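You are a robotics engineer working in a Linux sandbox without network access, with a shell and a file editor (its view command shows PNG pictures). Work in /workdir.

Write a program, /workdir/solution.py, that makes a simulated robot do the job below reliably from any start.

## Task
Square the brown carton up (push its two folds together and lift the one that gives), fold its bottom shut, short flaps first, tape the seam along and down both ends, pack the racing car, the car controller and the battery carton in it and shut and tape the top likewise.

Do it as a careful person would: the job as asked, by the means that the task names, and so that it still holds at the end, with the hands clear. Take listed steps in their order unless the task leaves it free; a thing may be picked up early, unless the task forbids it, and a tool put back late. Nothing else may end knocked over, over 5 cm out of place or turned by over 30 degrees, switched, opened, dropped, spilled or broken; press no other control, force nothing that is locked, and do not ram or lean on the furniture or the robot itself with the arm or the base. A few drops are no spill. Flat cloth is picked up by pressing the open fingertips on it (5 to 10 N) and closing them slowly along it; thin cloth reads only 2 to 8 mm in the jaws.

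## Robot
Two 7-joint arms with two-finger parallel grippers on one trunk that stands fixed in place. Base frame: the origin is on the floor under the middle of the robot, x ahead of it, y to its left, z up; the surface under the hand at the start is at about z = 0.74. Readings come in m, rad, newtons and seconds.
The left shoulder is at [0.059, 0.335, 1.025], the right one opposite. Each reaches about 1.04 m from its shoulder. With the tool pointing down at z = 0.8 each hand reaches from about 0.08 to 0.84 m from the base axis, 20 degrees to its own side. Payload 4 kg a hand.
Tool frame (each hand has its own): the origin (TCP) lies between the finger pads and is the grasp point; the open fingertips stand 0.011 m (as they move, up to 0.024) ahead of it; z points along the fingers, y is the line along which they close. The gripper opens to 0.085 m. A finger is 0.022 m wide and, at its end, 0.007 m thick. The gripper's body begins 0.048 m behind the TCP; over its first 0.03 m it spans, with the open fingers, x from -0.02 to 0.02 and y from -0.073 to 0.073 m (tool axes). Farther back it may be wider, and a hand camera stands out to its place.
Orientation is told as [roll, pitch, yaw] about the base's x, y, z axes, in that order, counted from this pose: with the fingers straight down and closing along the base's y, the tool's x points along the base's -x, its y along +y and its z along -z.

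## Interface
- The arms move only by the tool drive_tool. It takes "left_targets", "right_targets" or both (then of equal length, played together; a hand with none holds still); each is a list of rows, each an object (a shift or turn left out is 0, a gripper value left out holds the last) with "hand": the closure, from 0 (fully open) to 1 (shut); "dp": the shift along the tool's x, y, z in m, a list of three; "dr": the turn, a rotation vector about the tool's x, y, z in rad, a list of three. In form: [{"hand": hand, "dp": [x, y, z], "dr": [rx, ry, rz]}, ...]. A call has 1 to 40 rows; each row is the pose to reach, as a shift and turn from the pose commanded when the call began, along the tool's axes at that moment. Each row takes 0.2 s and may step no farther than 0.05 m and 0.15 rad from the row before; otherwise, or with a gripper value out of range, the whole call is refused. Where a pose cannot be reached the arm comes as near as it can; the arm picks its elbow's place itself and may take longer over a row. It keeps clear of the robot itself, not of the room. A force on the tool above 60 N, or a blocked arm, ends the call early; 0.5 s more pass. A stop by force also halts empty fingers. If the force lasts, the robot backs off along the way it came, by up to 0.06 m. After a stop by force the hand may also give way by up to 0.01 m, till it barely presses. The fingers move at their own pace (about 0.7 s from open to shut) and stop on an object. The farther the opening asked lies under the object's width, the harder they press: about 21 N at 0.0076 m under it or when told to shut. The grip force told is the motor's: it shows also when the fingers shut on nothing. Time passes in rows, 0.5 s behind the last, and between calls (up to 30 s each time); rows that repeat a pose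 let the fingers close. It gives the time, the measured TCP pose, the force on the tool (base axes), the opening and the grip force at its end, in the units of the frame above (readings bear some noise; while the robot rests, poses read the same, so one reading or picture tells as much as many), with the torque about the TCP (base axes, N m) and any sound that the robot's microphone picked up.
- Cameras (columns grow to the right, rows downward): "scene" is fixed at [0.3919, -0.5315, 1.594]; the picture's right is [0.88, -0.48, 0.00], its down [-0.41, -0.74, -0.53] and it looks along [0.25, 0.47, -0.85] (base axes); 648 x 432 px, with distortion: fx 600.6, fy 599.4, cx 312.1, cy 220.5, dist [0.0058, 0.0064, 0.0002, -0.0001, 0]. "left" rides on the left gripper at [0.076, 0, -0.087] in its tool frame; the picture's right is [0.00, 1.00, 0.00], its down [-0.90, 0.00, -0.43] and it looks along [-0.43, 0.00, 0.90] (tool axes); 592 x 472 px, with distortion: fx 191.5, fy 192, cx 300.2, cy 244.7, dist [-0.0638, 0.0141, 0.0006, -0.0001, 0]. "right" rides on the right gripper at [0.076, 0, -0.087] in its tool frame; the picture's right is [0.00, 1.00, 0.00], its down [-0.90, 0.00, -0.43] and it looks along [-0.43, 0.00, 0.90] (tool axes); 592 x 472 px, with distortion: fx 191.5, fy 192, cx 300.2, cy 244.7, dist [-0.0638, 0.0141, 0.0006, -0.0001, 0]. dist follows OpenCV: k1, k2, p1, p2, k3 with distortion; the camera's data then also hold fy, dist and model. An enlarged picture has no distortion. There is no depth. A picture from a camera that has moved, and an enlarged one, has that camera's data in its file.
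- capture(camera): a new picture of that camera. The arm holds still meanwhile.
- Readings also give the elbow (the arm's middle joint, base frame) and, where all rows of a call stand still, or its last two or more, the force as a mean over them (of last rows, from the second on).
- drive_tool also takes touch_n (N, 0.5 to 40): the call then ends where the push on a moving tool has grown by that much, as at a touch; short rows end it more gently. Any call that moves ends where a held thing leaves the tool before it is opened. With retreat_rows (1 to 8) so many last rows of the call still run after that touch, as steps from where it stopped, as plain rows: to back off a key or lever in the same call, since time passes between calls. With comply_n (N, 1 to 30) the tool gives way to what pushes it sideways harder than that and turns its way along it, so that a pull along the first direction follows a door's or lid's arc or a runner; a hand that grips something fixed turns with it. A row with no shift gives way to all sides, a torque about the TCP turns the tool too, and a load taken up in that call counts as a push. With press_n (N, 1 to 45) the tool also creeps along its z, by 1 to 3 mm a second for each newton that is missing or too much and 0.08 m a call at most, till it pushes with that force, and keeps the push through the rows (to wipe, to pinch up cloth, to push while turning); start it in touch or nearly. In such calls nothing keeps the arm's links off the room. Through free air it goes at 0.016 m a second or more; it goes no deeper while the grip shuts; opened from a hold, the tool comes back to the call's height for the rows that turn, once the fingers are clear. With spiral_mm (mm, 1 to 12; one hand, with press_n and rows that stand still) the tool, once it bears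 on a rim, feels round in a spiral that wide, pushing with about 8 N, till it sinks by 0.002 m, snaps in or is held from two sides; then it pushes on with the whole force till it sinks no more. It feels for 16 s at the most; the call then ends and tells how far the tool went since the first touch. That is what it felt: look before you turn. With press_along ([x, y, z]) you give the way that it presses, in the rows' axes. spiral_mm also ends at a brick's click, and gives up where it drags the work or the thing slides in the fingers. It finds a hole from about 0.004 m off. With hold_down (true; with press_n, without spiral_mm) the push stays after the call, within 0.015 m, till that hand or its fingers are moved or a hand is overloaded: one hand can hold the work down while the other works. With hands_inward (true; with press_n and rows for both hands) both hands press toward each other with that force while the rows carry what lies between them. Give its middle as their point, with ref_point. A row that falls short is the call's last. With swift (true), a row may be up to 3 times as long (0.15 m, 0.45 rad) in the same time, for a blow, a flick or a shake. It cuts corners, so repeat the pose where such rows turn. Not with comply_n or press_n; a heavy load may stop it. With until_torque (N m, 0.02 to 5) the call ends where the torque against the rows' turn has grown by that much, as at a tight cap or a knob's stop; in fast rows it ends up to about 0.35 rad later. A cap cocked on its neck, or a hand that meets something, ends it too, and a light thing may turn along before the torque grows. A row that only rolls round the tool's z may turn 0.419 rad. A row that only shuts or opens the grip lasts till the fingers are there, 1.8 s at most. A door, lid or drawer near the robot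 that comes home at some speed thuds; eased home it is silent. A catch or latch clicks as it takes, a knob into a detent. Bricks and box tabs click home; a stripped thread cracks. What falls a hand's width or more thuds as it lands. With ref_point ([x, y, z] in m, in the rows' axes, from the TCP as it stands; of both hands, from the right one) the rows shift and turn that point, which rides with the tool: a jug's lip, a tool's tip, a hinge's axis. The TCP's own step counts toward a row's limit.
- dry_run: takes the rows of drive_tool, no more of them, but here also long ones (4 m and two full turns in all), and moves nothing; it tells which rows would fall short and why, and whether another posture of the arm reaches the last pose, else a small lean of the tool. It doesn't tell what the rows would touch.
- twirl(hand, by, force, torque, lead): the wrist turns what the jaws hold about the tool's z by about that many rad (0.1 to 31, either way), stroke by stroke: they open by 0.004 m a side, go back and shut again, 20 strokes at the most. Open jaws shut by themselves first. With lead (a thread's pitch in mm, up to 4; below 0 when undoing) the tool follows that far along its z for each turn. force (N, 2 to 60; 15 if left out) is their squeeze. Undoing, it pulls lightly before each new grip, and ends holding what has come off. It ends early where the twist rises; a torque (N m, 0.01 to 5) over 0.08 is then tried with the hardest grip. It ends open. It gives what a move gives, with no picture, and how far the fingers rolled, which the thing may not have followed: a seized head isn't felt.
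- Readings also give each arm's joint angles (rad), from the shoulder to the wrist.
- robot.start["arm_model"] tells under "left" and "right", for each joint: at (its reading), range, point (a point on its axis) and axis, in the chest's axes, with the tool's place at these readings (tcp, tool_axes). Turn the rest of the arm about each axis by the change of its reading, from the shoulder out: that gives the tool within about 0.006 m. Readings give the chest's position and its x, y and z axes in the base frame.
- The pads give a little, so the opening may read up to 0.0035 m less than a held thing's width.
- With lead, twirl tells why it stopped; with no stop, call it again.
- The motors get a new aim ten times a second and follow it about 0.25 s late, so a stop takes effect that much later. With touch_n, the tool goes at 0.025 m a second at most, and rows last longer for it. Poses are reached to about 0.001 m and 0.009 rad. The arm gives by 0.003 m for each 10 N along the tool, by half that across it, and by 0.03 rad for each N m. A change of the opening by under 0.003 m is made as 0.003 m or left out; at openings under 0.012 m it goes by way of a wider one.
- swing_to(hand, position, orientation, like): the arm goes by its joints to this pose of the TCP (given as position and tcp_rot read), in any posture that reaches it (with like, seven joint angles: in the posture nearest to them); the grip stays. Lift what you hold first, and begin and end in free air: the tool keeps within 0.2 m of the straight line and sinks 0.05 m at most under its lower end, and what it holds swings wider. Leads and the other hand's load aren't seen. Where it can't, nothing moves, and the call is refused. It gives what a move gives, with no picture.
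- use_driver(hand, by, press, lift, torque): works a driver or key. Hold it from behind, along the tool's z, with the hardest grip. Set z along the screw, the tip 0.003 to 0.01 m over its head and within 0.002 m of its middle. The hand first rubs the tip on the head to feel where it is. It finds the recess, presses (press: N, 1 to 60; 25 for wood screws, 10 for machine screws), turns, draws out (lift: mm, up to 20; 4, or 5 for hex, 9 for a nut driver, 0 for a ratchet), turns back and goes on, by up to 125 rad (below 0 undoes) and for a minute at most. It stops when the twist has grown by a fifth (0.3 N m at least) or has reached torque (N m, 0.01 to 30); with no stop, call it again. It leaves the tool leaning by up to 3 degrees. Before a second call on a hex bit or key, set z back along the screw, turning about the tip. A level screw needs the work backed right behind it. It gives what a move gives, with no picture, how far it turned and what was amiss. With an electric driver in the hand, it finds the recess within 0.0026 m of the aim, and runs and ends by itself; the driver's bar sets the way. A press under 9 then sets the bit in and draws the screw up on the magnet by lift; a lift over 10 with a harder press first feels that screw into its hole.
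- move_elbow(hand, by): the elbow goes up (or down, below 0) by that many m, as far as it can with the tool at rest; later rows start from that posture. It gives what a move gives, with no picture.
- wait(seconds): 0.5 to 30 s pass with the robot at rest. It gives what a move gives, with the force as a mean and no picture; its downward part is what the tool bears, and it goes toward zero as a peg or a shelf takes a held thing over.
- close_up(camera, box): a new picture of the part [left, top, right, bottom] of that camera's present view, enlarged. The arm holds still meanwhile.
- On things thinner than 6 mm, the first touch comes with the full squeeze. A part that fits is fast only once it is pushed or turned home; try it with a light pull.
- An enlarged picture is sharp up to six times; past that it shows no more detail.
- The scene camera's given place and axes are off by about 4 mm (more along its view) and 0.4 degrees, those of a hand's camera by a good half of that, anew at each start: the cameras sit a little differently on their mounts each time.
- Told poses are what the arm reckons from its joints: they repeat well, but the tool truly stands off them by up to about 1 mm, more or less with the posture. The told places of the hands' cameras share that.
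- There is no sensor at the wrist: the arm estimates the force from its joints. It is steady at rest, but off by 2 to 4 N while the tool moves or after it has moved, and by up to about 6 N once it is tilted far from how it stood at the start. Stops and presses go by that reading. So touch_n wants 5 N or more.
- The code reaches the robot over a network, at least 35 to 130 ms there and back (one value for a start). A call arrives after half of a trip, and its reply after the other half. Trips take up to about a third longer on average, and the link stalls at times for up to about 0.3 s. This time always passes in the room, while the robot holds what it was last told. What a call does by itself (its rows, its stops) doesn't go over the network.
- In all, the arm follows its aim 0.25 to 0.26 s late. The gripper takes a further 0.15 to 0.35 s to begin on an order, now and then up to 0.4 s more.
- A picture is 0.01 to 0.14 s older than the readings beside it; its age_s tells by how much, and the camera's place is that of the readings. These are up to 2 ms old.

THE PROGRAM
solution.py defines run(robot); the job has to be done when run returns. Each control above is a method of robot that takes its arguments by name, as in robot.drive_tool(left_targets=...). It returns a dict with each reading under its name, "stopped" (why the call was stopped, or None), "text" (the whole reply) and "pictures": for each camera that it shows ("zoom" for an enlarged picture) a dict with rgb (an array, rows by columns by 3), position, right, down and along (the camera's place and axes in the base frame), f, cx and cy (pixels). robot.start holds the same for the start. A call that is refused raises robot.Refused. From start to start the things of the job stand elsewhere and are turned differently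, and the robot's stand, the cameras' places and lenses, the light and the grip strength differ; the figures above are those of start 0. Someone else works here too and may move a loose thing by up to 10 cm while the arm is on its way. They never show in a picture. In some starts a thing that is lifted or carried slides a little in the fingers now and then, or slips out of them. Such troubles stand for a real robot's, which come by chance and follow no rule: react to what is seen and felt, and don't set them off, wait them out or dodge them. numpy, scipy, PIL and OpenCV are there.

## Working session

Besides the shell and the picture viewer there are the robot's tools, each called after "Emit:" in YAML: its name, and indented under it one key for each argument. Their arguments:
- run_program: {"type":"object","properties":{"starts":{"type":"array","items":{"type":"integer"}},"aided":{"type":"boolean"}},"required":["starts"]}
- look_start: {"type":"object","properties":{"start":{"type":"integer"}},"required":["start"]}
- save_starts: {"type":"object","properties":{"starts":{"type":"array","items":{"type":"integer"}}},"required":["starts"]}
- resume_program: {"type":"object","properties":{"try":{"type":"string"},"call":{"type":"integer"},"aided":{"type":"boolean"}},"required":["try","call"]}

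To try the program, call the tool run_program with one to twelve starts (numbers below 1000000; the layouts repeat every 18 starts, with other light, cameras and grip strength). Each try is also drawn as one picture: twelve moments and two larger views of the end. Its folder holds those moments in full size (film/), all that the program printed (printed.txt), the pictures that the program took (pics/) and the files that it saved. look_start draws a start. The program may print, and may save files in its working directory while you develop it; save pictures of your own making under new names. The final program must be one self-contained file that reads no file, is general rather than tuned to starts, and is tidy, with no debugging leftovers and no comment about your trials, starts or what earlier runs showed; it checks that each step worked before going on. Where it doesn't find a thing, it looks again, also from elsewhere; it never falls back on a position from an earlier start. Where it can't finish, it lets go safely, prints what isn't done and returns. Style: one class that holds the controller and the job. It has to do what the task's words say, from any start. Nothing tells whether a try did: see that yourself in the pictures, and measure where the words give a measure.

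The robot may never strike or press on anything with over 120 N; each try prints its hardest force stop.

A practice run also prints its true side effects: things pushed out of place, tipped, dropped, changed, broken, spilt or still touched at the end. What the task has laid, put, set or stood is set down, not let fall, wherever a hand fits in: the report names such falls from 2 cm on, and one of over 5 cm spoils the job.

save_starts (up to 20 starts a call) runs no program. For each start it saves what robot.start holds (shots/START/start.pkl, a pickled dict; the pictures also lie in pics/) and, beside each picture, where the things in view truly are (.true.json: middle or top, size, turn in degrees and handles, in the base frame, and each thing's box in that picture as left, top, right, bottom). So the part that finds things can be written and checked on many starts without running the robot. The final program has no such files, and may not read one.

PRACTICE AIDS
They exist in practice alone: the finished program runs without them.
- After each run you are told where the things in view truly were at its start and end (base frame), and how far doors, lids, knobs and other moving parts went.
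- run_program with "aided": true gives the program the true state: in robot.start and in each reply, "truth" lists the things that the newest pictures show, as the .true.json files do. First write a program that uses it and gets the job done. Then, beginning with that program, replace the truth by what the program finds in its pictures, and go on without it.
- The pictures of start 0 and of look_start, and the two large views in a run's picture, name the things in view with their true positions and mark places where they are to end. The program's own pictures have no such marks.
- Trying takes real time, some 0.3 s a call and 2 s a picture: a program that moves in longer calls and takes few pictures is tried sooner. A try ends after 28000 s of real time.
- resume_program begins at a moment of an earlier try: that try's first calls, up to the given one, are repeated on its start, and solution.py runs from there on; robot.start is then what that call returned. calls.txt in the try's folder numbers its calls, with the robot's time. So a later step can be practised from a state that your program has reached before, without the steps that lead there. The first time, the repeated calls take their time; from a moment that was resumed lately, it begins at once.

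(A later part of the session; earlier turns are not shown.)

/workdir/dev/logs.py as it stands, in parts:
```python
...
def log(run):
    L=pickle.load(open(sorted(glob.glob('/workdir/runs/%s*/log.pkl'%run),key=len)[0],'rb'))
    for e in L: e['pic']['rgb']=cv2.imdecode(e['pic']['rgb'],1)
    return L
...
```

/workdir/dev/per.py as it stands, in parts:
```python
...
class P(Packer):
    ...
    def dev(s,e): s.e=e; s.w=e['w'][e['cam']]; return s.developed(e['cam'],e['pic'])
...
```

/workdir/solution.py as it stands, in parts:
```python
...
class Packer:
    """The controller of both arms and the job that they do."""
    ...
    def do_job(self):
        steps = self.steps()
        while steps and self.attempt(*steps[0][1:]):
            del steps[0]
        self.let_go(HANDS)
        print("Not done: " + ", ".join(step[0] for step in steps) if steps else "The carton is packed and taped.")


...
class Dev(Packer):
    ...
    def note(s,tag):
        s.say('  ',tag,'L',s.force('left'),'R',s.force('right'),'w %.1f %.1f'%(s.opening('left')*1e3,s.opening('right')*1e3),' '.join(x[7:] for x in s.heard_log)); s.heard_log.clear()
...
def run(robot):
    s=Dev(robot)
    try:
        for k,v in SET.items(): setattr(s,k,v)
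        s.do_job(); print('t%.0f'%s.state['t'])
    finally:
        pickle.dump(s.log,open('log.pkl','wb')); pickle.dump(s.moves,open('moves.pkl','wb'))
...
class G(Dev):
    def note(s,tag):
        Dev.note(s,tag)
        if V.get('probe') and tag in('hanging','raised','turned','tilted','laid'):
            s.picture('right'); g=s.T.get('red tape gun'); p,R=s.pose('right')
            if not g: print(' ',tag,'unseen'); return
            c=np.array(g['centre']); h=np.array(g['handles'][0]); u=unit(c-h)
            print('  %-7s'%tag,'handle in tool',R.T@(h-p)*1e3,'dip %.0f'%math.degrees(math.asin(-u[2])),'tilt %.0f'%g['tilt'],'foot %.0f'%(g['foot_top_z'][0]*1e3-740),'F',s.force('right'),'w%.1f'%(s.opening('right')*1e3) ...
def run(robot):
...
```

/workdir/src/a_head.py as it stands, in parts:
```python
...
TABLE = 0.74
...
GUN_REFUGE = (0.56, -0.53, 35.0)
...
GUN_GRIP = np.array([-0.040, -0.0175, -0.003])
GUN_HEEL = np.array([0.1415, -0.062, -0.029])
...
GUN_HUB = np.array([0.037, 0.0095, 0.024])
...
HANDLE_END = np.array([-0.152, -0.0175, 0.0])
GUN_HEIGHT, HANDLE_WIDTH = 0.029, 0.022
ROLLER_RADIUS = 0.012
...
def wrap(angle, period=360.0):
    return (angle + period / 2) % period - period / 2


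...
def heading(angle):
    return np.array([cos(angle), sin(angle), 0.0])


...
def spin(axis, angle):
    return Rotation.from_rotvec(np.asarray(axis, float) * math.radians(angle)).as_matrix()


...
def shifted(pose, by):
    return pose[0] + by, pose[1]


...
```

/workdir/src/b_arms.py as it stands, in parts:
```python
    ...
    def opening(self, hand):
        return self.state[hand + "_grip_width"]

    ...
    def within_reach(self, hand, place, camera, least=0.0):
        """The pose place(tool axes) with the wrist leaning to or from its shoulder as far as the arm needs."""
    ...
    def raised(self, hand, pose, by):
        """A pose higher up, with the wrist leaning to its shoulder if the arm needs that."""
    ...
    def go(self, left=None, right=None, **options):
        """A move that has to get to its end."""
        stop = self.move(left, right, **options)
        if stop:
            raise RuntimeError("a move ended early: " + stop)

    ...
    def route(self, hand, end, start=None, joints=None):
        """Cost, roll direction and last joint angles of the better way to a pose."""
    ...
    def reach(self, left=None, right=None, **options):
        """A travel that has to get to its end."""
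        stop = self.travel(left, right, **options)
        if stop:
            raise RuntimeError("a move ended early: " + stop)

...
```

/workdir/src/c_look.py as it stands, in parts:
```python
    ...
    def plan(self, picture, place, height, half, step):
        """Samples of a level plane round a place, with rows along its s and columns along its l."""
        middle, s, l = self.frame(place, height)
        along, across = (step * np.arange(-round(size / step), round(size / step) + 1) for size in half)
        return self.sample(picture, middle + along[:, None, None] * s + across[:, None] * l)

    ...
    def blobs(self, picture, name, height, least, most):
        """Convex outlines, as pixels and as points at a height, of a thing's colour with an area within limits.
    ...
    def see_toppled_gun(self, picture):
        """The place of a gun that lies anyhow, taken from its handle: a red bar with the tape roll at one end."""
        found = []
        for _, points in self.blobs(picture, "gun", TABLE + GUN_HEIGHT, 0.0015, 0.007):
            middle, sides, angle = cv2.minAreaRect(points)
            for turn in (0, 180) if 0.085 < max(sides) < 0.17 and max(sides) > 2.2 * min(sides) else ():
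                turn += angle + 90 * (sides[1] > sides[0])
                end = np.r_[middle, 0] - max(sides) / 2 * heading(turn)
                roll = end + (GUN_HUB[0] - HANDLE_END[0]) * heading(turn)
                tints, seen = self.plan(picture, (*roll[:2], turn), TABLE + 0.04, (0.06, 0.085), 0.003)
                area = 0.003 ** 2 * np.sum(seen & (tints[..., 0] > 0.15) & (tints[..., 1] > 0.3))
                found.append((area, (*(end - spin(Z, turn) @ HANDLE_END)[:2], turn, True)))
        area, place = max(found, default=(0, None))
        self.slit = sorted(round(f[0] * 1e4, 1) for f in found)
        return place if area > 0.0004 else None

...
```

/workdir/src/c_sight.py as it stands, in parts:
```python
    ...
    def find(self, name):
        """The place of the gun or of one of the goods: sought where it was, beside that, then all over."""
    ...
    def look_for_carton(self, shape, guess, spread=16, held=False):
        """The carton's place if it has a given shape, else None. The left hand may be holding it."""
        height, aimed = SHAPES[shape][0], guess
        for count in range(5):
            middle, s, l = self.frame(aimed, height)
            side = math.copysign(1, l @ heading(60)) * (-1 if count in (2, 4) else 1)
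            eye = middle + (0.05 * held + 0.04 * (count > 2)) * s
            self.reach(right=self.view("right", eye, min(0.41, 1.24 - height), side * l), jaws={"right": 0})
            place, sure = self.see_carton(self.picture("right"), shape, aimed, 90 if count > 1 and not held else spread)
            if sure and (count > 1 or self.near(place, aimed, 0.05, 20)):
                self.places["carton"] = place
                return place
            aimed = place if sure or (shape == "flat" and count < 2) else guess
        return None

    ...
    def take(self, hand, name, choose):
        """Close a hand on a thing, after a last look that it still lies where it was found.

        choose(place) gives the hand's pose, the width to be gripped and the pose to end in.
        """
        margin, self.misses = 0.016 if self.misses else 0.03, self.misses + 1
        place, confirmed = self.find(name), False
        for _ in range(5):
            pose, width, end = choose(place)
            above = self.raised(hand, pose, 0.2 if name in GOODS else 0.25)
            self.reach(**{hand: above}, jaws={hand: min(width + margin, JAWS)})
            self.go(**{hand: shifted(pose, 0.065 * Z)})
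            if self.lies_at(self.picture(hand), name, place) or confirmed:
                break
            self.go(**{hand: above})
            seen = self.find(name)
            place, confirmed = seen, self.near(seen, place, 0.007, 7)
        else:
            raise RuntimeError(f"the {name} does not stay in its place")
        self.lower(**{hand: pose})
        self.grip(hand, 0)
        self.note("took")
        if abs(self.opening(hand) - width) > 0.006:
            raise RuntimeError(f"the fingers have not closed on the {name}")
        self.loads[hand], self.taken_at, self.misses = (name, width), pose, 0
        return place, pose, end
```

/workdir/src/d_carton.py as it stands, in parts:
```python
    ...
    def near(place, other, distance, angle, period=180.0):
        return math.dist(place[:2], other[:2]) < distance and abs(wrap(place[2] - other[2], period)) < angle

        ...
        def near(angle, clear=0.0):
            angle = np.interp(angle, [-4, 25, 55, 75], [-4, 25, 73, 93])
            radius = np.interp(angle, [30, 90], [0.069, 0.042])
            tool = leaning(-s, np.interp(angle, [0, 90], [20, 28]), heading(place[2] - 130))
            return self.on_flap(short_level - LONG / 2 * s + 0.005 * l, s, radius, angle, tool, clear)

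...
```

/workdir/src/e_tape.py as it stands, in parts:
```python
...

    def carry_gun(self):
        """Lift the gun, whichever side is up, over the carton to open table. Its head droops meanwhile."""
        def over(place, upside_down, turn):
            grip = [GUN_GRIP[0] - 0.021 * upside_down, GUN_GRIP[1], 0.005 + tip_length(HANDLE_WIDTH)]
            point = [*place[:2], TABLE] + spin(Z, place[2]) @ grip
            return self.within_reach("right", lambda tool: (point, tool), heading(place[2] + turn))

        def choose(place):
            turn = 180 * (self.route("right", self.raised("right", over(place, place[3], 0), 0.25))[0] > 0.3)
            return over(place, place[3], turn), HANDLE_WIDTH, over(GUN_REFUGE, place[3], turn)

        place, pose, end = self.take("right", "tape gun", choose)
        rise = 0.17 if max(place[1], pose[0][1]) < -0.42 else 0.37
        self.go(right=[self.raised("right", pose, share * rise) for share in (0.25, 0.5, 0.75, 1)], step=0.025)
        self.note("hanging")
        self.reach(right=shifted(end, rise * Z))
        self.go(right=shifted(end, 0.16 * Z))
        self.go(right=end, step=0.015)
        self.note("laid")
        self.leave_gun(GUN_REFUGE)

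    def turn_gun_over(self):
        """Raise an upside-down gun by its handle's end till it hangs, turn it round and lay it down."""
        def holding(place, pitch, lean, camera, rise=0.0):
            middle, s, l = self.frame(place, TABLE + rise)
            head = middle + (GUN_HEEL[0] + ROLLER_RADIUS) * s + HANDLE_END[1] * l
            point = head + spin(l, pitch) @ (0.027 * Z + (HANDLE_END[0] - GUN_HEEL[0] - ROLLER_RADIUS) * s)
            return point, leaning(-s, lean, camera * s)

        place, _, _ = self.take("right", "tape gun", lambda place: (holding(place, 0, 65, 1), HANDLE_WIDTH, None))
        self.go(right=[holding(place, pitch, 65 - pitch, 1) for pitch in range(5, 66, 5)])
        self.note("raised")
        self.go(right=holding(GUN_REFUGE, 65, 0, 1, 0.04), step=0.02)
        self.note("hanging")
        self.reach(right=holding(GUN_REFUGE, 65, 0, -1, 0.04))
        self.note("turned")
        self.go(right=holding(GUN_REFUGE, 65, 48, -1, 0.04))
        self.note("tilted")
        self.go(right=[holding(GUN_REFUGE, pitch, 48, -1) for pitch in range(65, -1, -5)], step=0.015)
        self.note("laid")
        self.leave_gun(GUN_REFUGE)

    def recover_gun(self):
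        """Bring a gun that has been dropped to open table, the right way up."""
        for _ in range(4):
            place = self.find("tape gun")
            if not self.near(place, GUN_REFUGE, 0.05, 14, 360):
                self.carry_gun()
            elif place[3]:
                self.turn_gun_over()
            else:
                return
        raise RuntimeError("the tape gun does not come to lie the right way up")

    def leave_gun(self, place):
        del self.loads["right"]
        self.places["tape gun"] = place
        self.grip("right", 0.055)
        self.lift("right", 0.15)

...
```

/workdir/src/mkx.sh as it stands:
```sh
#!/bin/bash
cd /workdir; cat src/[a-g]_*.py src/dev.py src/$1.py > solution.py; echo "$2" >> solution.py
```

```bash
cd /workdir; cat > src/final.py <<'EOF'
#!/usr/bin/env python3
"""Build the final solution.py from the parts, without development notes."""
import glob, re, ast
text = "".join(open(f).read() for f in sorted(glob.glob('/workdir/src/[a-g]_*.py')))
drop = re.compile(r'^\s*(self\.note\(|self\.(misfit|score|support|scale|slit|taped)(, self\.\w+)* = )')
text = "".join(l for l in text.splitlines(True) if not drop.match(l))
text += '\n\ndef run(robot):\n    Packer(robot).do_job()\n'
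ast.parse(text)
assert 'note(' not in text
open('/workdir/solution.py', 'w').write(text)
print(len(text.splitlines()), 'lines; longest', max(map(len, text.splitlines())))
EOF
python3 src/final.py; cat dev/gt.py
```

```text
1435 lines; longest 131
from per import *
import re
for f in sorted(glob.glob('/workdir/runs/*/log.pkl')):
    r=f.split('/')[-2]
    if not re.match(sys.argv[1],r): continue
    L=log(r); s=P()
    for i,e in enumerate(L):
        if e['cam']!='right' or e.get('tint') is None or e['tag'] in ('inhand',) or e['tag'].startswith('hover'): continue
        s.mounts['right']=e['mount']; s.table_tints['right']=e['tint']; pic=s.dev(e); s.slit=None
        p=s.see_gun(pic); g=e['truth'].get('red tape gun')
        if g is None and p is None: continue
        if p is not None and not p[3] and g and g['tilt']<5: continue
        if p is None and g['tilt']<5: continue
        er=''
        if p is not None and g:
            h=np.array(g['handles'][0]); d=spin(Z,p[2]).T@(np.array([*p[:2],0])+spin(Z,p[2])@[-0.085,-0.0175,0]-h); er='%s %.0f'%(d[:2]*1e3,wrap(p[2]-g['yaw']))
        print(r,i,e['tag'],p and '%.3f %.3f %.0f %s'%p,'mis %.1f'%(s.misfit*1e3),s.slit,'| tilt',g and g['tilt'],er)
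```

```bash
cd /workdir/dev; python3 gt.py '059_start6|065_start10|07[12]' | cut -c1-200; ls ../runs | tail -20; cat gp.py
```

```text
059_start6 3 gun 0.546 -0.575 -8 False mis 3.5 None | tilt None 
059_start6 10 flat 0.545 -0.576 -7 False mis 3.8 None | tilt None 
059_start6 12 flat 0.544 -0.567 358 True mis 4.9 [np.float64(0.0), np.float64(82.7)] | tilt None 
059_start6 13 lying 0.546 -0.569 354 True mis 5.1 [np.float64(0.0), np.float64(3.7), np.float64(6.4), np.float64(80.1)] | tilt None 
059_start6 14 lying 0.544 -0.566 359 True mis 5.1 [np.float64(0.0), np.float64(4.9), np.float64(6.6), np.float64(85.1)] | tilt None 
059_start6 15 standing 0.545 -0.568 357 True mis 5.1 [np.float64(0.0), np.float64(80.5)] | tilt None 
059_start6 16 standing 0.544 -0.567 358 True mis 5.0 [np.float64(0.0), np.float64(3.3), np.float64(11.3), np.float64(81.9)] | tilt None 
059_start6 19 gun 0.544 -0.578 -7 False mis 0.9 None | tilt None 
059_start6 59 gun None mis 1000.0 [np.float64(0.0), np.float64(0.8)] | tilt 176 
059_start6 60 gun None mis 1000.0 [np.float64(0.0), np.float64(0.0)] | tilt 176 
059_start6 61 gun None mis 1000.0 [np.float64(0.0), np.float64(0.3)] | tilt 176 
059_start6 62 gun None mis 1000.0 [np.float64(0.0), np.float64(0.0)] | tilt 176 
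059_start6 63 gun None mis 1000.0 [np.float64(0.0), np.float64(0.0)] | tilt 176 
059_start6 64 gun None mis 1000.0 [] | tilt 176 
059_start6 65 gun 0.556 -0.430 36 True mis 1000.0 [np.float64(0.0), np.float64(23.8)] | tilt None 
059_start6 67 gun None mis 1000.0 [np.float64(0.0), np.float64(0.5)] | tilt 176 
059_start6 68 gun None mis 1000.0 [np.float64(0.0), np.float64(0.0)] | tilt 176 
059_start6 69 gun None mis 1000.0 [np.float64(0.0), np.float64(0.2)] | tilt 176 
059_start6 70 gun None mis 1000.0 [np.float64(0.0), np.float64(0.0)] | tilt 176 
059_start6 71 gun None mis 1000.0 [np.float64(0.0), np.float64(0.2)] | tilt 176 
059_start6 72 gun None mis 1000.0 [] | tilt 176 
059_start6 73 gun 0.557 -0.432 34 True mis 1000.0 [np.float64(0.0), np.float64(23.3)] | tilt None 
065_start10 14 flat 0.607 -0.528 20 True mis 1000.0 [np.float64(0.0), np.float64(33.4)] | tilt 0 [ 4.5 -0.4] 5
065_start10 15 flat 0.616 -0.535 15 False mis 2.9 None | tilt None 
065_start10 16 flat 0.610 -0.529 17 True mis 8.5 [np.float64(0.0), np.float64(57.0)] | tilt None 
065_start10 17 flat 0.611 -0.530 17 True mis 8.6 [np.float64(0.0), np.float64(56.1)] | tilt None 
065_start10 18 flat 0.615 -0.534 15 False mis 4.3 None | tilt None 
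065_start10 19 flat 0.611 -0.529 16 True mis 9.5 [np.float64(0.0), np.float64(55.5)] | tilt None 
065_start10 20 lying 0.613 -0.529 15 True mis 5.4 [np.float64(0.0), np.float64(0.0), np.float64(4.8), np.float64(78.8)] | tilt None 
065_start10 21 lying 0.613 -0.529 15 True mis 5.4 [np.float64(0.0), np.float64(0.0), np.float64(5.1), np.float64(77.9)] | tilt None 
065_start10 22 standing 0.612 -0.529 15 True mis 4.9 [np.float64(0.0), np.float64(0.0), np.float64(4.7), np.float64(75.0)] | tilt None 
065_start10 23 standing 0.613 -0.530 15 True mis 4.8 [np.float64(0.0), np.float64(0.0), np.float64(6.0), np.float64(76.3)] | tilt None 
065_start10 32 gun 0.713 0.020 -101 False mis 3.2 None | tilt None 
065_start10 34 gun 0.714 0.020 -101 False mis 2.7 None | tilt None 
065_start10 35 gun 0.715 0.021 -101 False mis 1.0 None | tilt None 
065_start10 37 gun 0.716 0.021 -101 False mis 0.9 None | tilt None 
065_start10 39 gun 0.716 0.021 -101 False mis 1.0 None | tilt None 
071_start10 3 gun 0.779 -0.343 261 True mis 1000.0 [np.float64(0.0), np.float64(18.7)] | tilt None 
071_start10 4 gun 0.780 -0.346 260 True mis 1000.0 [np.float64(0.0), np.float64(7.6)] | tilt 176 [10.7  1.9] 0
071_start10 5 gun 0.780 -0.345 260 True mis 1000.0 [np.float64(0.0), np.float64(8.1)] | tilt 176 [9.8 1.9] 0
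072_start10 1 gun None mis 1000.0 [] | tilt 66 
072_start10 3 gun 0.690 -0.261 153 True mis 12.2 [np.float64(0.0), np.float64(72.6)] | tilt 66 [14.5 -3.1] -15
072_start10 4 gun 0.689 -0.246 146 True mis 12.4 [np.float64(0.0), np.float64(60.9)] | tilt None 
072_start10 6 gun 0.696 -0.263 150 True mis 8.4 [np.float64(0.0), np.float64(71.0)] | tilt 66 [ 7.2 -0.1] -18
072_start10 7 gun 0.691 -0.291 170 True mis 1000.0 [np.float64(0.0), np.float64(59.7)] | tilt 66 [ 7.9 -4.4] 2
072_start10 8 gun 0.691 -0.319 183 True mis 1000.0 [np.float64(0.0), np.float64(0.3), np.float64(2.1), np.float64(28.6)] | tilt None 
062_start3
063_start8
064_start8
065_start0
065_start1
065_start10
065_start11
065_start12
065_start14
065_start15
065_start17
065_start5
065_start9
066_start14
067_start14
068_start14
069_start14
070_start14
071_start10
072_start10
from per import *
# gp.py RUN idx... : montage of logged pictures
L=log(sys.argv[1]); ims=[]
for i in map(int,sys.argv[2:]):
    e=L[i]; im=cv2.resize(e['pic']['rgb'],(518,int(518*e['pic']['rgb'].shape[0]/e['pic']['rgb'].shape[1])),interpolation=cv2.INTER_AREA); cv2.putText(im,'%d %s'%(i,e['tag']),(2,14),0,0.5,(0,255,0),1); ims.append(im)
    g=e['truth'].get('red tape gun'); print(i,g and {k:g[k] for k in('centre','yaw','tilt','handles','foot_top_z')})
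mont(ims,2)
```

```bash
cd /workdir/dev; cat > gt2.py <<'EOF'
from per import *
import re
def cands(s,picture):
    out=[]
    for _, points in s.blobs(picture, "gun", TABLE + GUN_HEIGHT, 0.0015, 0.007):
        middle, sides, angle = cv2.minAreaRect(points)
        for turn in (0, 180) if 0.085 < max(sides) < 0.17 and max(sides) > 2.2 * min(sides) else ():
            turn += angle + 90 * (sides[1] > sides[0])
            end = np.r_[middle, 0] - max(sides) / 2 * heading(turn)
            roll = end + (GUN_HUB[0] - HANDLE_END[0]) * heading(turn)
            t, seen = s.plan(picture, (*roll[:2], turn), TABLE + 0.04, (0.05, 0.085), 0.003)
            A=lambda m: 0.09*np.sum(seen&m)
            out.append((end,turn,sides,A(t[...,0]>0.15),A(t[...,0]+t[...,1]<-0.3),A(t[...,0]>-9)))
    return out
for f in sorted(glob.glob('/workdir/runs/*/log.pkl')):
    r=f.split('/')[-2]
    if not re.match(sys.argv[1],r): continue
    L=log(r); s=P()
    for i,e in enumerate(L):
        if e['cam']!='right' or e.get('tint') is None or e['tag'] in ('inhand',) or e['tag'].startswith('hover'): continue
        s.mounts['right']=e['mount']; s.table_tints['right']=e['tint']; pic=s.dev(e)
        g=e['truth'].get('red tape gun')
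        if g and g['tilt']<5: continue
        c=cands(s,pic)
        if c: print(r,i,e['tag'],g and (g['tilt'],round(g['yaw'])),' | '.join('%.2f %.2f %4.0f L%.0f W%.0f red %.0f plate %.0f of %.0f'%(x[0][0],x[0][1],wrap(x[1]),max(x[2])*1e3,min(x[2])*1e3,*x[3:]) for x in c))
EOF
python3 gt2.py '059_start6|065_start10|07[12]' | cut -c1-330
```

```text
059_start6 3 gun None 0.52 -0.59  177 L131 W44 red 0 plate 0 of 180 | 0.39 -0.58   -3 L131 W44 red 114 plate 0 of 180
059_start6 10 flat None 0.52 -0.58  174 L132 W52 red 0 plate 0 of 180 | 0.39 -0.57   -6 L132 W52 red 119 plate 0 of 172
059_start6 11 flat None 0.51 -0.59  173 L120 W49 red 0 plate 0 of 180 | 0.39 -0.57   -7 L120 W49 red 0 plate 0 of 0
059_start6 12 flat None 0.52 -0.58  178 L131 W58 red 0 plate 0 of 180 | 0.39 -0.58   -2 L131 W58 red 127 plate 0 of 170
059_start6 13 lying None 0.52 -0.58  174 L132 W57 red 0 plate 0 of 180 | 0.39 -0.57   -6 L132 W57 red 123 plate 0 of 178 | 0.52 0.26    1 L94 W40 red 1 plate 16 of 116 | 0.62 0.26 -179 L94 W40 red 8 plate 8 of 180
059_start6 14 lying None 0.52 -0.58  179 L129 W58 red 0 plate 0 of 180 | 0.39 -0.58   -1 L129 W58 red 129 plate 0 of 178 | 0.52 0.26    2 L94 W41 red 1 plate 15 of 116 | 0.61 0.26 -178 L94 W41 red 8 plate 8 of 180
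059_start6 15 standing None 0.52 -0.58  177 L130 W55 red 0 plate 0 of 180 | 0.39 -0.58   -3 L130 W55 red 125 plate 0 of 180
059_start6 16 standing None 0.52 -0.58  178 L129 W55 red 0 plate 0 of 180 | 0.39 -0.58   -2 L129 W55 red 127 plate 0 of 180 | 0.61 0.26  180 L93 W42 red 12 plate 0 of 180 | 0.52 0.26   -0 L93 W42 red 1 plate 17 of 180
059_start6 19 gun None 0.52 -0.59  172 L133 W23 red 0 plate 0 of 95 | 0.39 -0.58   -8 L133 W23 red 91 plate 4 of 180
059_start6 59 gun (176, 35) 0.44 -0.53   33 L117 W24 red 5 plate 25 of 80 | 0.54 -0.47 -147 L117 W24 red 0 plate 0 of 180
059_start6 60 gun (176, 35) 0.44 -0.53   33 L124 W34 red 0 plate 0 of 8 | 0.54 -0.46 -147 L124 W34 red 0 plate 0 of 180
059_start6 61 gun (176, 35) 0.44 -0.54   35 L109 W23 red 35 plate 69 of 176 | 0.53 -0.47 -145 L109 W23 red 0 plate 0 of 173
059_start6 62 gun (176, 35) 0.44 -0.53   35 L103 W23 red 8 plate 75 of 180 | 0.53 -0.48 -145 L103 W23 red 0 plate 0 of 115
059_start6 63 gun (176, 35) 0.44 -0.53   34 L116 W23 red 15 plate 57 of 142 | 0.54 -0.47 -146 L116 W23 red 0 plate 0 of 180
059_start6 65 gun None 0.44 -0.53   36 L96 W23 red 38 plate 62 of 180 | 0.52 -0.48 -144 L96 W23 red 0 plate 0 of 175
059_start6 67 gun (176, 35) 0.44 -0.53   33 L117 W24 red 5 plate 24 of 78 | 0.54 -0.47 -147 L117 W24 red 0 plate 0 of 180
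059_start6 68 gun (176, 35) 0.44 -0.53   33 L124 W34 red 0 plate 0 of 8 | 0.54 -0.46 -147 L124 W34 red 0 plate 0 of 180
059_start6 69 gun (176, 35) 0.44 -0.54   35 L110 W23 red 35 plate 70 of 176 | 0.53 -0.47 -145 L110 W23 red 0 plate 0 of 172
059_start6 70 gun (176, 35) 0.44 -0.54   36 L103 W23 red 7 plate 76 of 180 | 0.53 -0.48 -144 L103 W23 red 0 plate 0 of 114
059_start6 71 gun (176, 35) 0.44 -0.53   33 L116 W23 red 14 plate 57 of 142 | 0.54 -0.47 -147 L116 W23 red 0 plate 0 of 180
059_start6 73 gun None 0.44 -0.53   34 L96 W22 red 38 plate 63 of 180 | 0.52 -0.48 -146 L96 W22 red 0 plate 0 of 174
065_start10 15 flat None 0.47 -0.59   17 L133 W40 red 113 plate 1 of 180 | 0.60 -0.56 -163 L133 W40 red 0 plate 0 of 180
065_start10 16 flat None 0.47 -0.59   17 L133 W56 red 96 plate 0 of 121 | 0.60 -0.55 -163 L133 W56 red 0 plate 0 of 180
065_start10 17 flat None 0.47 -0.59   17 L133 W56 red 93 plate 0 of 117 | 0.60 -0.55 -163 L133 W56 red 0 plate 0 of 180
065_start10 18 flat None 0.47 -0.59   15 L132 W57 red 123 plate 0 of 180 | 0.60 -0.55 -165 L132 W57 red 0 plate 0 of 180
065_start10 19 flat None 0.47 -0.59   16 L133 W61 red 91 plate 0 of 101 | 0.60 -0.55 -164 L133 W61 red 0 plate 0 of 180
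065_start10 20 lying None 0.47 -0.59   15 L133 W58 red 124 plate 0 of 174 | 0.60 -0.55 -165 L133 W58 red 0 plate 0 of 180 | 0.57 0.21    0 L95 W39 red 1 plate 0 of 13 | 0.67 0.21 -180 L95 W39 red 0 plate 0 of 180
065_start10 21 lying None 0.47 -0.59   15 L133 W57 red 124 plate 0 of 174 | 0.60 -0.55 -165 L133 W57 red 0 plate 0 of 180 | 0.57 0.21    0 L95 W39 red 1 plate 0 of 13 | 0.67 0.21 -180 L95 W39 red 0 plate 0 of 180
065_start10 22 standing None 0.47 -0.59   15 L134 W54 red 122 plate 0 of 180 | 0.60 -0.55 -165 L134 W54 red 0 plate 0 of 180 | 0.67 0.21  180 L94 W41 red 0 plate 0 of 180 | 0.57 0.21   -0 L94 W41 red 1 plate 7 of 70
065_start10 23 standing None 0.47 -0.59   15 L134 W54 red 122 plate 0 of 180 | 0.60 -0.55 -165 L134 W54 red 0 plate 0 of 180 | 0.67 0.21  180 L95 W40 red 0 plate 0 of 180 | 0.57 0.21   -0 L95 W40 red 2 plate 8 of 77
065_start10 32 gun None 0.63 0.18  143 L89 W34 red 1 plate 0 of 93 | 0.56 0.23  -37 L89 W34 red 26 plate 0 of 89
065_start10 34 gun None 0.70 0.05   79 L87 W24 red 0 plate 0 of 0 | 0.72 0.14 -101 L87 W24 red 72 plate 0 of 170
065_start10 35 gun None 0.66 0.21  179 L94 W37 red 1 plate 0 of 160 | 0.57 0.21   -1 L94 W37 red 18 plate 17 of 180 | 0.70 0.04   78 L138 W24 red 5 plate 12 of 180 | 0.73 0.18 -102 L138 W24 red 88 plate 6 of 180
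065_start10 37 gun None 0.57 0.21    0 L93 W37 red 16 plate 16 of 180 | 0.66 0.21 -180 L93 W37 red 1 plate 0 of 157 | 0.70 0.04   79 L140 W24 red 6 plate 10 of 180 | 0.73 0.18 -101 L140 W24 red 88 plate 7 of 180
065_start10 39 gun None 0.57 0.21    0 L95 W39 red 16 plate 17 of 180 | 0.66 0.21 -180 L95 W39 red 1 plate 0 of 162 | 0.70 0.04   79 L139 W24 red 7 plate 11 of 180 | 0.73 0.18 -101 L139 W24 red 88 plate 6 of 180
071_start10 3 gun None 0.77 -0.29   81 L104 W27 red 0 plate 24 of 112 | 0.79 -0.19  -99 L104 W27 red 42 plate 82 of 161
071_start10 4 gun (176, -100) 0.77 -0.30   80 L107 W23 red 7 plate 39 of 180 | 0.79 -0.19 -100 L107 W23 red 22 plate 81 of 180
071_start10 5 gun (176, -100) 0.77 -0.30   80 L108 W23 red 7 plate 39 of 180 | 0.79 -0.19 -100 L108 W23 red 23 plate 82 of 180
072_start10 3 gun (66, 168) 0.83 -0.31  153 L138 W50 red 111 plate 0 of 180 | 0.71 -0.25  -27 L138 W50 red 0 plate 0 of 10
072_start10 4 gun None 0.82 -0.32  146 L141 W49 red 107 plate 0 of 180 | 0.71 -0.24  -34 L141 W49 red 0 plate 0 of 17
072_start10 6 gun (66, 168) 0.84 -0.32  150 L144 W49 red 111 plate 0 of 180 | 0.71 -0.25  -30 L144 W49 red 25 plate 72 of 180
072_start10 7 gun (66, 168) 0.84 -0.30  170 L129 W47 red 83 plate 2 of 180 | 0.72 -0.28  -10 L129 W47 red 21 plate 54 of 138
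072_start10 8 gun None 0.66 0.21  180 L92 W36 red 0 plate 0 of 179 | 0.57 0.21   -0 L92 W36 red 2 plate 13 of 180 | 0.72 -0.30    3 L119 W51 red 17 plate 21 of 90 | 0.84 -0.29 -177 L119 W51 red 54 plate 5 of 180
```

```bash
cd /workdir; python3 - <<'EOF'
import sys; sys.path.insert(0,'dev'); from sub import sub
sub('c_look',('''taken from its handle: a red bar with the tape roll at one end."""''','''taken from its handle: a red bar with roll or plate at one end."""'''),
('''(0.06, 0.085), 0.003)
                area = 0.003 ** 2 * np.sum(seen & (tints[..., 0] > 0.15) & (tints[..., 1] > 0.3))
''','''(0.05, 0.085), 0.003)
                red, yellow, _ = tints[seen].T
                area = 0.003 ** 2 * (np.sum(red > 0.15) + np.sum(red + yellow < -0.3) / 2)
'''),("area > 0.0004 else","area > 0.0035 else"))
sub('c_sight',("- width) > 0.006:","- width) > 0.007:"),("(name, width), pose, 0","(name, self.opening(hand)), pose, 0"))
s=open('src/e_tape.py').read()
a=s.index('    def carry_gun'); b=s.index('    def turn_gun_over')
s=s[:a]+'''    def carry_gun(self):
        """Lift the gun, however it lies, over the carton to open table. Its head droops meanwhile.

        One that stands on edge, as the opening tells, is tipped toward its side plate there.
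        """
        def over(place, toppled, turn):
            grip = [GUN_GRIP[0] - 0.018 * toppled, GUN_GRIP[1], GUN_HEIGHT + (0.006 if toppled else GUN_GRIP[2])]
            point = [*place[:2], TABLE] + spin(Z, place[2]) @ grip
            return self.within_reach("right", lambda tool: (point, tool), heading(place[2] + turn))

        def choose(place):
            turn = 180 * place[3]
            turn += 180 * (self.route("right", self.raised("right", over(place, place[3], turn), 0.25))[0] > 0.3)
            return over(place, place[3], turn), HANDLE_WIDTH + 0.0055 * place[3], over(GUN_REFUGE, place[3], turn)

        place, pose, end = self.take("right", "tape gun", choose)
        rise = 0.17 if max(place[1], pose[0][1]) < -0.42 else 0.37
        self.go(right=[self.raised("right", pose, share * rise) for share in (0.25, 0.5, 0.75, 1)], step=0.025)
        self.note("hanging")
        self.reach(right=shifted(end, rise * Z))
        self.go(right=shifted(end, 0.17 * Z))
        if self.opening("right") > HANDLE_WIDTH + 0.006:
            end = end[0] + 0.025 * Z, spin(heading(GUN_REFUGE[2]), -45) @ end[1]
        self.go(right=end, step=0.015)
        self.note("laid")
        self.leave_gun(GUN_REFUGE)

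'''+s[b:]
open('src/e_tape.py','w').write(s)
sub('e_tape',("(HANDLE_END[0] - GUN_HEEL[0] - ROLLER_RADIUS) * s)","(HANDLE_END[0] + 0.03 - GUN_HEEL[0] - ROLLER_RADIUS) * s)"),
('''        for _ in range(4):
            place = self.find("tape gun")
            if not self.near(place, GUN_REFUGE, 0.05, 14, 360):
                self.carry_gun()
            elif place[3]:
                self.turn_gun_over()
            else:
                return
''','''        for count in range(5):
            place = self.find("tape gun")
            in_the_open = self.near(place, GUN_REFUGE, 0.1, 32, 360)
            if in_the_open and not place[3]:
                return
            if in_the_open and count % 2:
                self.turn_gun_over()
            else:
                self.carry_gun()
'''))
EOF
cd dev; python3 gt.py '059_start6|07[12]' | grep -v 'tilt None' | sed 's/np.float64//g'| cut -c1-150; cd ..; . src/x3.env; src/mkx.sh x3 "V=dict($T,probe=1,tries=1,drops=[(0,1,0.6),(0,1,0.3),(2,0,0.3),(0,1,0.9)])"
```

```text
059_start6 59 gun None mis 1000.0 [(0.0), (17.4)] | tilt 176 
059_start6 60 gun None mis 1000.0 [(0.0), (0.0)] | tilt 176 
059_start6 61 gun 0.556 -0.434 35 True mis 1000.0 [(0.0), (69.9)] | tilt 176 [ 8.  -0.6] 0
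059_start6 62 gun 0.558 -0.433 35 True mis 1000.0 [(0.0), (45.1)] | tilt 176 [ 9.4 -1. ] -0
059_start6 63 gun 0.557 -0.435 34 True mis 1000.0 [(0.0), (43.0)] | tilt 176 [ 7.7 -0. ] -1
059_start6 64 gun None mis 1000.0 [] | tilt 176 
059_start6 67 gun None mis 1000.0 [(0.0), (17.7)] | tilt 176 
059_start6 68 gun None mis 1000.0 [(0.0), (0.0)] | tilt 176 
059_start6 69 gun 0.557 -0.434 35 True mis 1000.0 [(0.0), (69.8)] | tilt 176 [ 8.1 -0.8] -0
059_start6 70 gun 0.557 -0.433 36 True mis 1000.0 [(0.0), (44.9)] | tilt 176 [ 9.1 -1. ] 1
059_start6 71 gun 0.557 -0.435 33 True mis 1000.0 [(0.0), (43.1)] | tilt 176 [7.3 0.7] -2
059_start6 72 gun None mis 1000.0 [] | tilt 176 
071_start10 4 gun 0.780 -0.346 260 True mis 1000.0 [(26.5), (63.0)] | tilt 176 [10.7  1.9] 0
071_start10 5 gun 0.780 -0.345 260 True mis 1000.0 [(26.5), (63.5)] | tilt 176 [9.8 1.9] 0
072_start10 1 gun None mis 1000.0 [] | tilt 66 
072_start10 3 gun 0.690 -0.261 153 True mis 12.2 [(0.0), (111.0)] | tilt 66 [14.5 -3.1] -15
072_start10 6 gun 0.696 -0.263 150 True mis 8.4 [(60.6), (111.2)] | tilt 66 [ 7.2 -0.1] -18
072_start10 7 gun 0.691 -0.291 170 True mis 1000.0 [(48.4), (84.0)] | tilt 66 [ 7.9 -4.4] 2
```

Emit:
resume_program:
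  try: "065_start10"
  call: 136
  aided: true

```text
start 10: the program ran to its end; ended at 518 s after 129 calls; force stops 0; side effects: none; picture: runs/073_start10/film.png
truly, at the start (base frame, m): brown carton middle [0.651, -0.171, 0.742], turned -93.0 degrees; racing car middle [0.462, -0.02, 0.758], turned 88.0 degrees; brown carton inside top [0.606, -0.168, 0.828], turned -93.0 degrees; car controller middle [0.622, 0.029, 0.756], turned 127.0 degrees; battery carton middle [0.763, 0.071, 0.766], turned 60.0 degrees; brown carton back bottom flap middle [0.547, -0.335, 0.752], turned to 0.0 degrees (shut 90.0, open 0.0); brown carton right bottom flap middle [0.549, -0.37, 0.745], turned to -0.0 degrees (shut 90.0, open 0.0); spoiler middle [0.615, 0.205, 0.771], turned -90.0 degrees; lamp bar middle [0.57, 0.278, 0.76], turned -90.0 degrees; brown carton front bottom flap middle [0.557, -0.165, 0.742], turned to 0.0 degrees (shut 90.0, open 0.0); brown carton back wall middle [0.641, -0.341, 0.752], turned to 178.0 degrees (shut 90.0, open 0.0); brown carton right wall middle [0.639, -0.376, 0.745], turned to 2.0 degrees (shut 90.0, open 0.0); brown carton left bottom flap middle [0.563, -0.131, 0.749], turned to 0.0 degrees (shut 90.0, open 0.0); bumper middle [0.57, 0.342, 0.762], turned -90.0 degrees; aerial tube middle [0.65, 0.335, 0.818], turned -90.0 degrees; brown carton left wall middle [0.653, -0.136, 0.749], turned to 2.0 degrees (shut 90.0, open 0.0)
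truly, at the end (base frame, m): brown carton middle [0.47, -0.063, 0.876], turned -158.0 degrees; racing car middle [0.379, 0.49, 0.758], turned 0.0 degrees; brown carton inside top [0.502, -0.144, 0.921], turned -158.0 degrees; car controller middle [0.376, 0.4, 0.756], turned 0.0 degrees; battery carton middle [0.376, 0.305, 0.766], turned 180.0 degrees; brown carton back bottom flap middle [0.519, -0.194, 0.954], turned to 52.4 degrees (shut 90.0, open 0.0); lamp bar middle [0.57, 0.278, 0.76], turned -90.0 degrees; spoiler middle [0.615, 0.205, 0.771], turned -90.0 degrees; red tape gun middle [0.341, -0.458, 0.769], turned -69.0 degrees; bumper middle [0.57, 0.342, 0.762], turned -90.0 degrees; brown carton back wall middle [0.531, -0.226, 0.876], turned to 91.1 degrees (shut 90.0, open 0.0); aerial tube middle [0.65, 0.335, 0.818], turned -90.0 degrees; brown carton right bottom flap middle [0.428, -0.174, 0.925], turned to 88.2 degrees (shut 90.0, open 0.0); bumper middle [0.57, 0.392, 0.762], turned -90.0 degrees; brown carton front bottom flap middle [0.483, -0.095, 0.953], turned to 52.4 degrees (shut 90.0, open 0.0); brown carton right wall middle [0.387, -0.189, 0.876], turned to 88.9 degrees (shut 90.0, open 0.0)
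truly, parts that move: brown carton back bottom flap turns from 90 (shut) to 0 (open) degrees: 0 at the start, 0 to 90.3 on the way, 52.4 at the end; brown carton right bottom flap turns from 90 (shut) to 0 (open) degrees: -0 at the start, -0 to 90 on the way, 88.2 at the end; brown carton front bottom flap turns from 90 (shut) to 0 (open) degrees: 0 at the start, 0 to 90.3 on the way, 52.4 at the end; brown carton back wall turns from 90 (shut) to 0 (open) degrees: 178 at the start, 91.1 to 178 on the way, 91.1 at the end; brown carton right wall turns from 90 (shut) to 0 (open) degrees: 2 at the start, 2 to 88.9 on the way, 88.9 at the end; brown carton left bottom flap turns from 90 (shut) to 0 (open) degrees: 0 at the start, 0 to 90 on the way, 88.2 at the end; brown carton left wall turns from 90 (shut) to 0 (open) degrees: 2 at the start, 2 to 88.9 on the way, 88.9 at the end; brown carton right top flap turns from 90 (shut) to 0 (open) degrees: 0.1 at the start, 0.1 to 0.1 on the way, 0.1 at the end
DROP 0 1 0.6 0.686 -0.370 z27 yaw -151 tilt 176 handle z21 box 0.503 -0.145 21
  hanging handle in tool [34.7 -0.2 14.2] dip 16 tilt 163 foot 301 F [ 2.3 -0.4 -5.9] w22.0
  laid    handle in tool [34.5  1.  14.2] dip -4 tilt 176 foot -12 F [ 2.4  0.1 -2.8] w22.0
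  raised  handle in tool [ 6.7 -1.1 28.6] dip 60 tilt 118 foot 1 F [ 0.7 -1.1 -4.8] w22.0
  hanging handle in tool [ 7.1 -0.6 28.7] dip 61 tilt 118 foot 40 F [ 3.4 -0.2 -5.5] w22.0
  turned  handle in tool [ 6.3  0.9 28.4] dip 61 tilt 118 foot 41 F [ 2.6 -0.9 -4.1] w22.0
  tilted  handle in tool [ 5.5  1.  29.3] dip 68 tilt 70 foot 34 F [ 1.6 -1.9 -5.1] w22.0
  laid    handle in tool [-8.4 -0.2 28.3] dip -6 tilt 6 foot -12 F [-0.9 -0.9 12.6] w22.0
  t410 True 0.555 -0.533 z29 yaw 36 tilt 0 handle z29 box 0.501 -0.145 21
DROP 0 1 0.3 0.529 -0.439 z29 yaw -34 tilt 0 handle z29 box 0.501 -0.145 21
  hanging handle in tool [-53.4  -0.3  -0.3] dip -0 tilt 0 foot 167 F [ 2.   0.  -6.1] w22.0
  laid    handle in tool [-52.4  -0.3  -1.4] dip -0 tilt 0 foot 0 F [ 2.2 -0.5 -1.4] w22.0
  t462 True 0.560 -0.529 z29 yaw 35 tilt 0 handle z29 box 0.501 -0.145 21
DROP 2 0 0.3 0.496 -0.458 z166 yaw -11 tilt 81 handle z243 box 0.501 -0.145 21
t509 Trouble: a move ended early: the tape gun slipped out of the fingers
  t517 False 0.341 -0.458 z29 yaw -69 tilt 0 handle z29 box 0.501 -0.145 21
```

```bash
cd /workdir; tail -32 runs/073_start10/dev.txt | cut -c1-190
```

```text
t385    hanging L [-0.8 -0.1  0.1] R [ 3.4 -0.2 -5.5] w 49.9 22.0 
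t391    turned L [-1.   0.  -0.2] R [ 2.6 -0.9 -4.1] w 49.9 22.0 
t394    tilted L [-0.8  0.2 -0.2] R [ 1.6 -1.9 -5.1] w 49.9 22.0 
t400    laid L [-0.4  0.   0.3] R [-0.9 -0.9 12.6] w 49.9 22.0 
t410 see #17 gun 0.556 -0.536 36 err [ 1.4 -2.9 -0.2] mis 2.1
t411 see #19 gun 0.556 -0.536 36 err [ 0.6 -3.1 -0.2] mis 2.1
t414    hover [91.3  0.1] L [-0.9 -0.1 -0.1] R [ 2.7 -0.8  0.5] w 49.9 51.9 
t414 hover #20 tape gun True err [ 0.6 -3.1 -0.2]
t420    took L [-1.1 -0.1 -0.1] R [ 0.9 -2.1  3.1] w 49.9 22.0 
t420 inhand #21 [ 1.9 -1.3  0.4] mis 0.3 err [-1.9  0.7 -2.5] true beta -0.0
t437 STEP rec
t438 see #23 gun 0.528 -0.440 -34 err [-0.6 -0.6  0.4] mis 0.7
t440 see #24 gun 0.529 -0.440 -34 err [-0.  -1.   0.1] mis 1.3
t444    hover [87.5  2. ] L [-1.3 -0.3  0.8] R [ 1.8 -0.9  0.1] w 49.9 52.5 
t444 hover #25 tape gun True err [-0.  -1.   0.1]
t448    took L [-1.5 -0.4  0.9] R [2.1 0.8 3.4] w 49.9 22.0 
t451    hanging L [-1.4 -0.3  0.8] R [ 2.   0.  -6.1] w 49.9 22.0 
t456    laid L [-1.5 -0.2  1. ] R [ 2.2 -0.5 -1.4] w 49.9 22.0 
t462 see #28 gun 0.561 -0.531 36 err [ 0.8 -2.5  0.7] mis 2.1
t463 see #30 gun 0.560 -0.532 36 err [ 0.4 -2.5  0.7] mis 2.1
t468    hover [92.2  0.5] L [-1.1  0.   0.9] R [ 1.7 -1.1 -1.3] w 49.9 51.9 
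t468 hover #31 tape gun True err [ 0.4 -2.5  0.7]
t472    took L [-1.   0.1  1. ] R [ 1.6 -0.4  2.1] w 49.9 22.0 
t472 inhand #32 [ 0.  -2.5 -0.2] mis 0.4 err [-4.1  0.3 -2.3] true beta -0.0
t492 STEP rec
t494 see #34 gun 0.426 -0.426 317 err [-4.   2.  -0.3] mis 5.1
t496 see #35 gun 0.426 -0.426 317 err [-3.5  2.  -0. ] mis 5.0
t502    hover [3.6] L [-0.3  0.5 -0.3] R [1.4 0.  0.3] w 49.9 57.7 
t502 hover #36 tape gun True err [-3.5  2.  -0. ]
t507    took L [-0.4  0.5 -0.2] R [2.5 1.7 2.4] w 49.9 22.0 
t509   STOP [('carry_gun', 1087)] stopped in row 10 (right hand): the held thin
t509 TROUBLE a move ended early: the tape gun slipped out of the fingers [('rec', 1571), ('recover_gun', 1128), ('carry_gun', 1087)]
```

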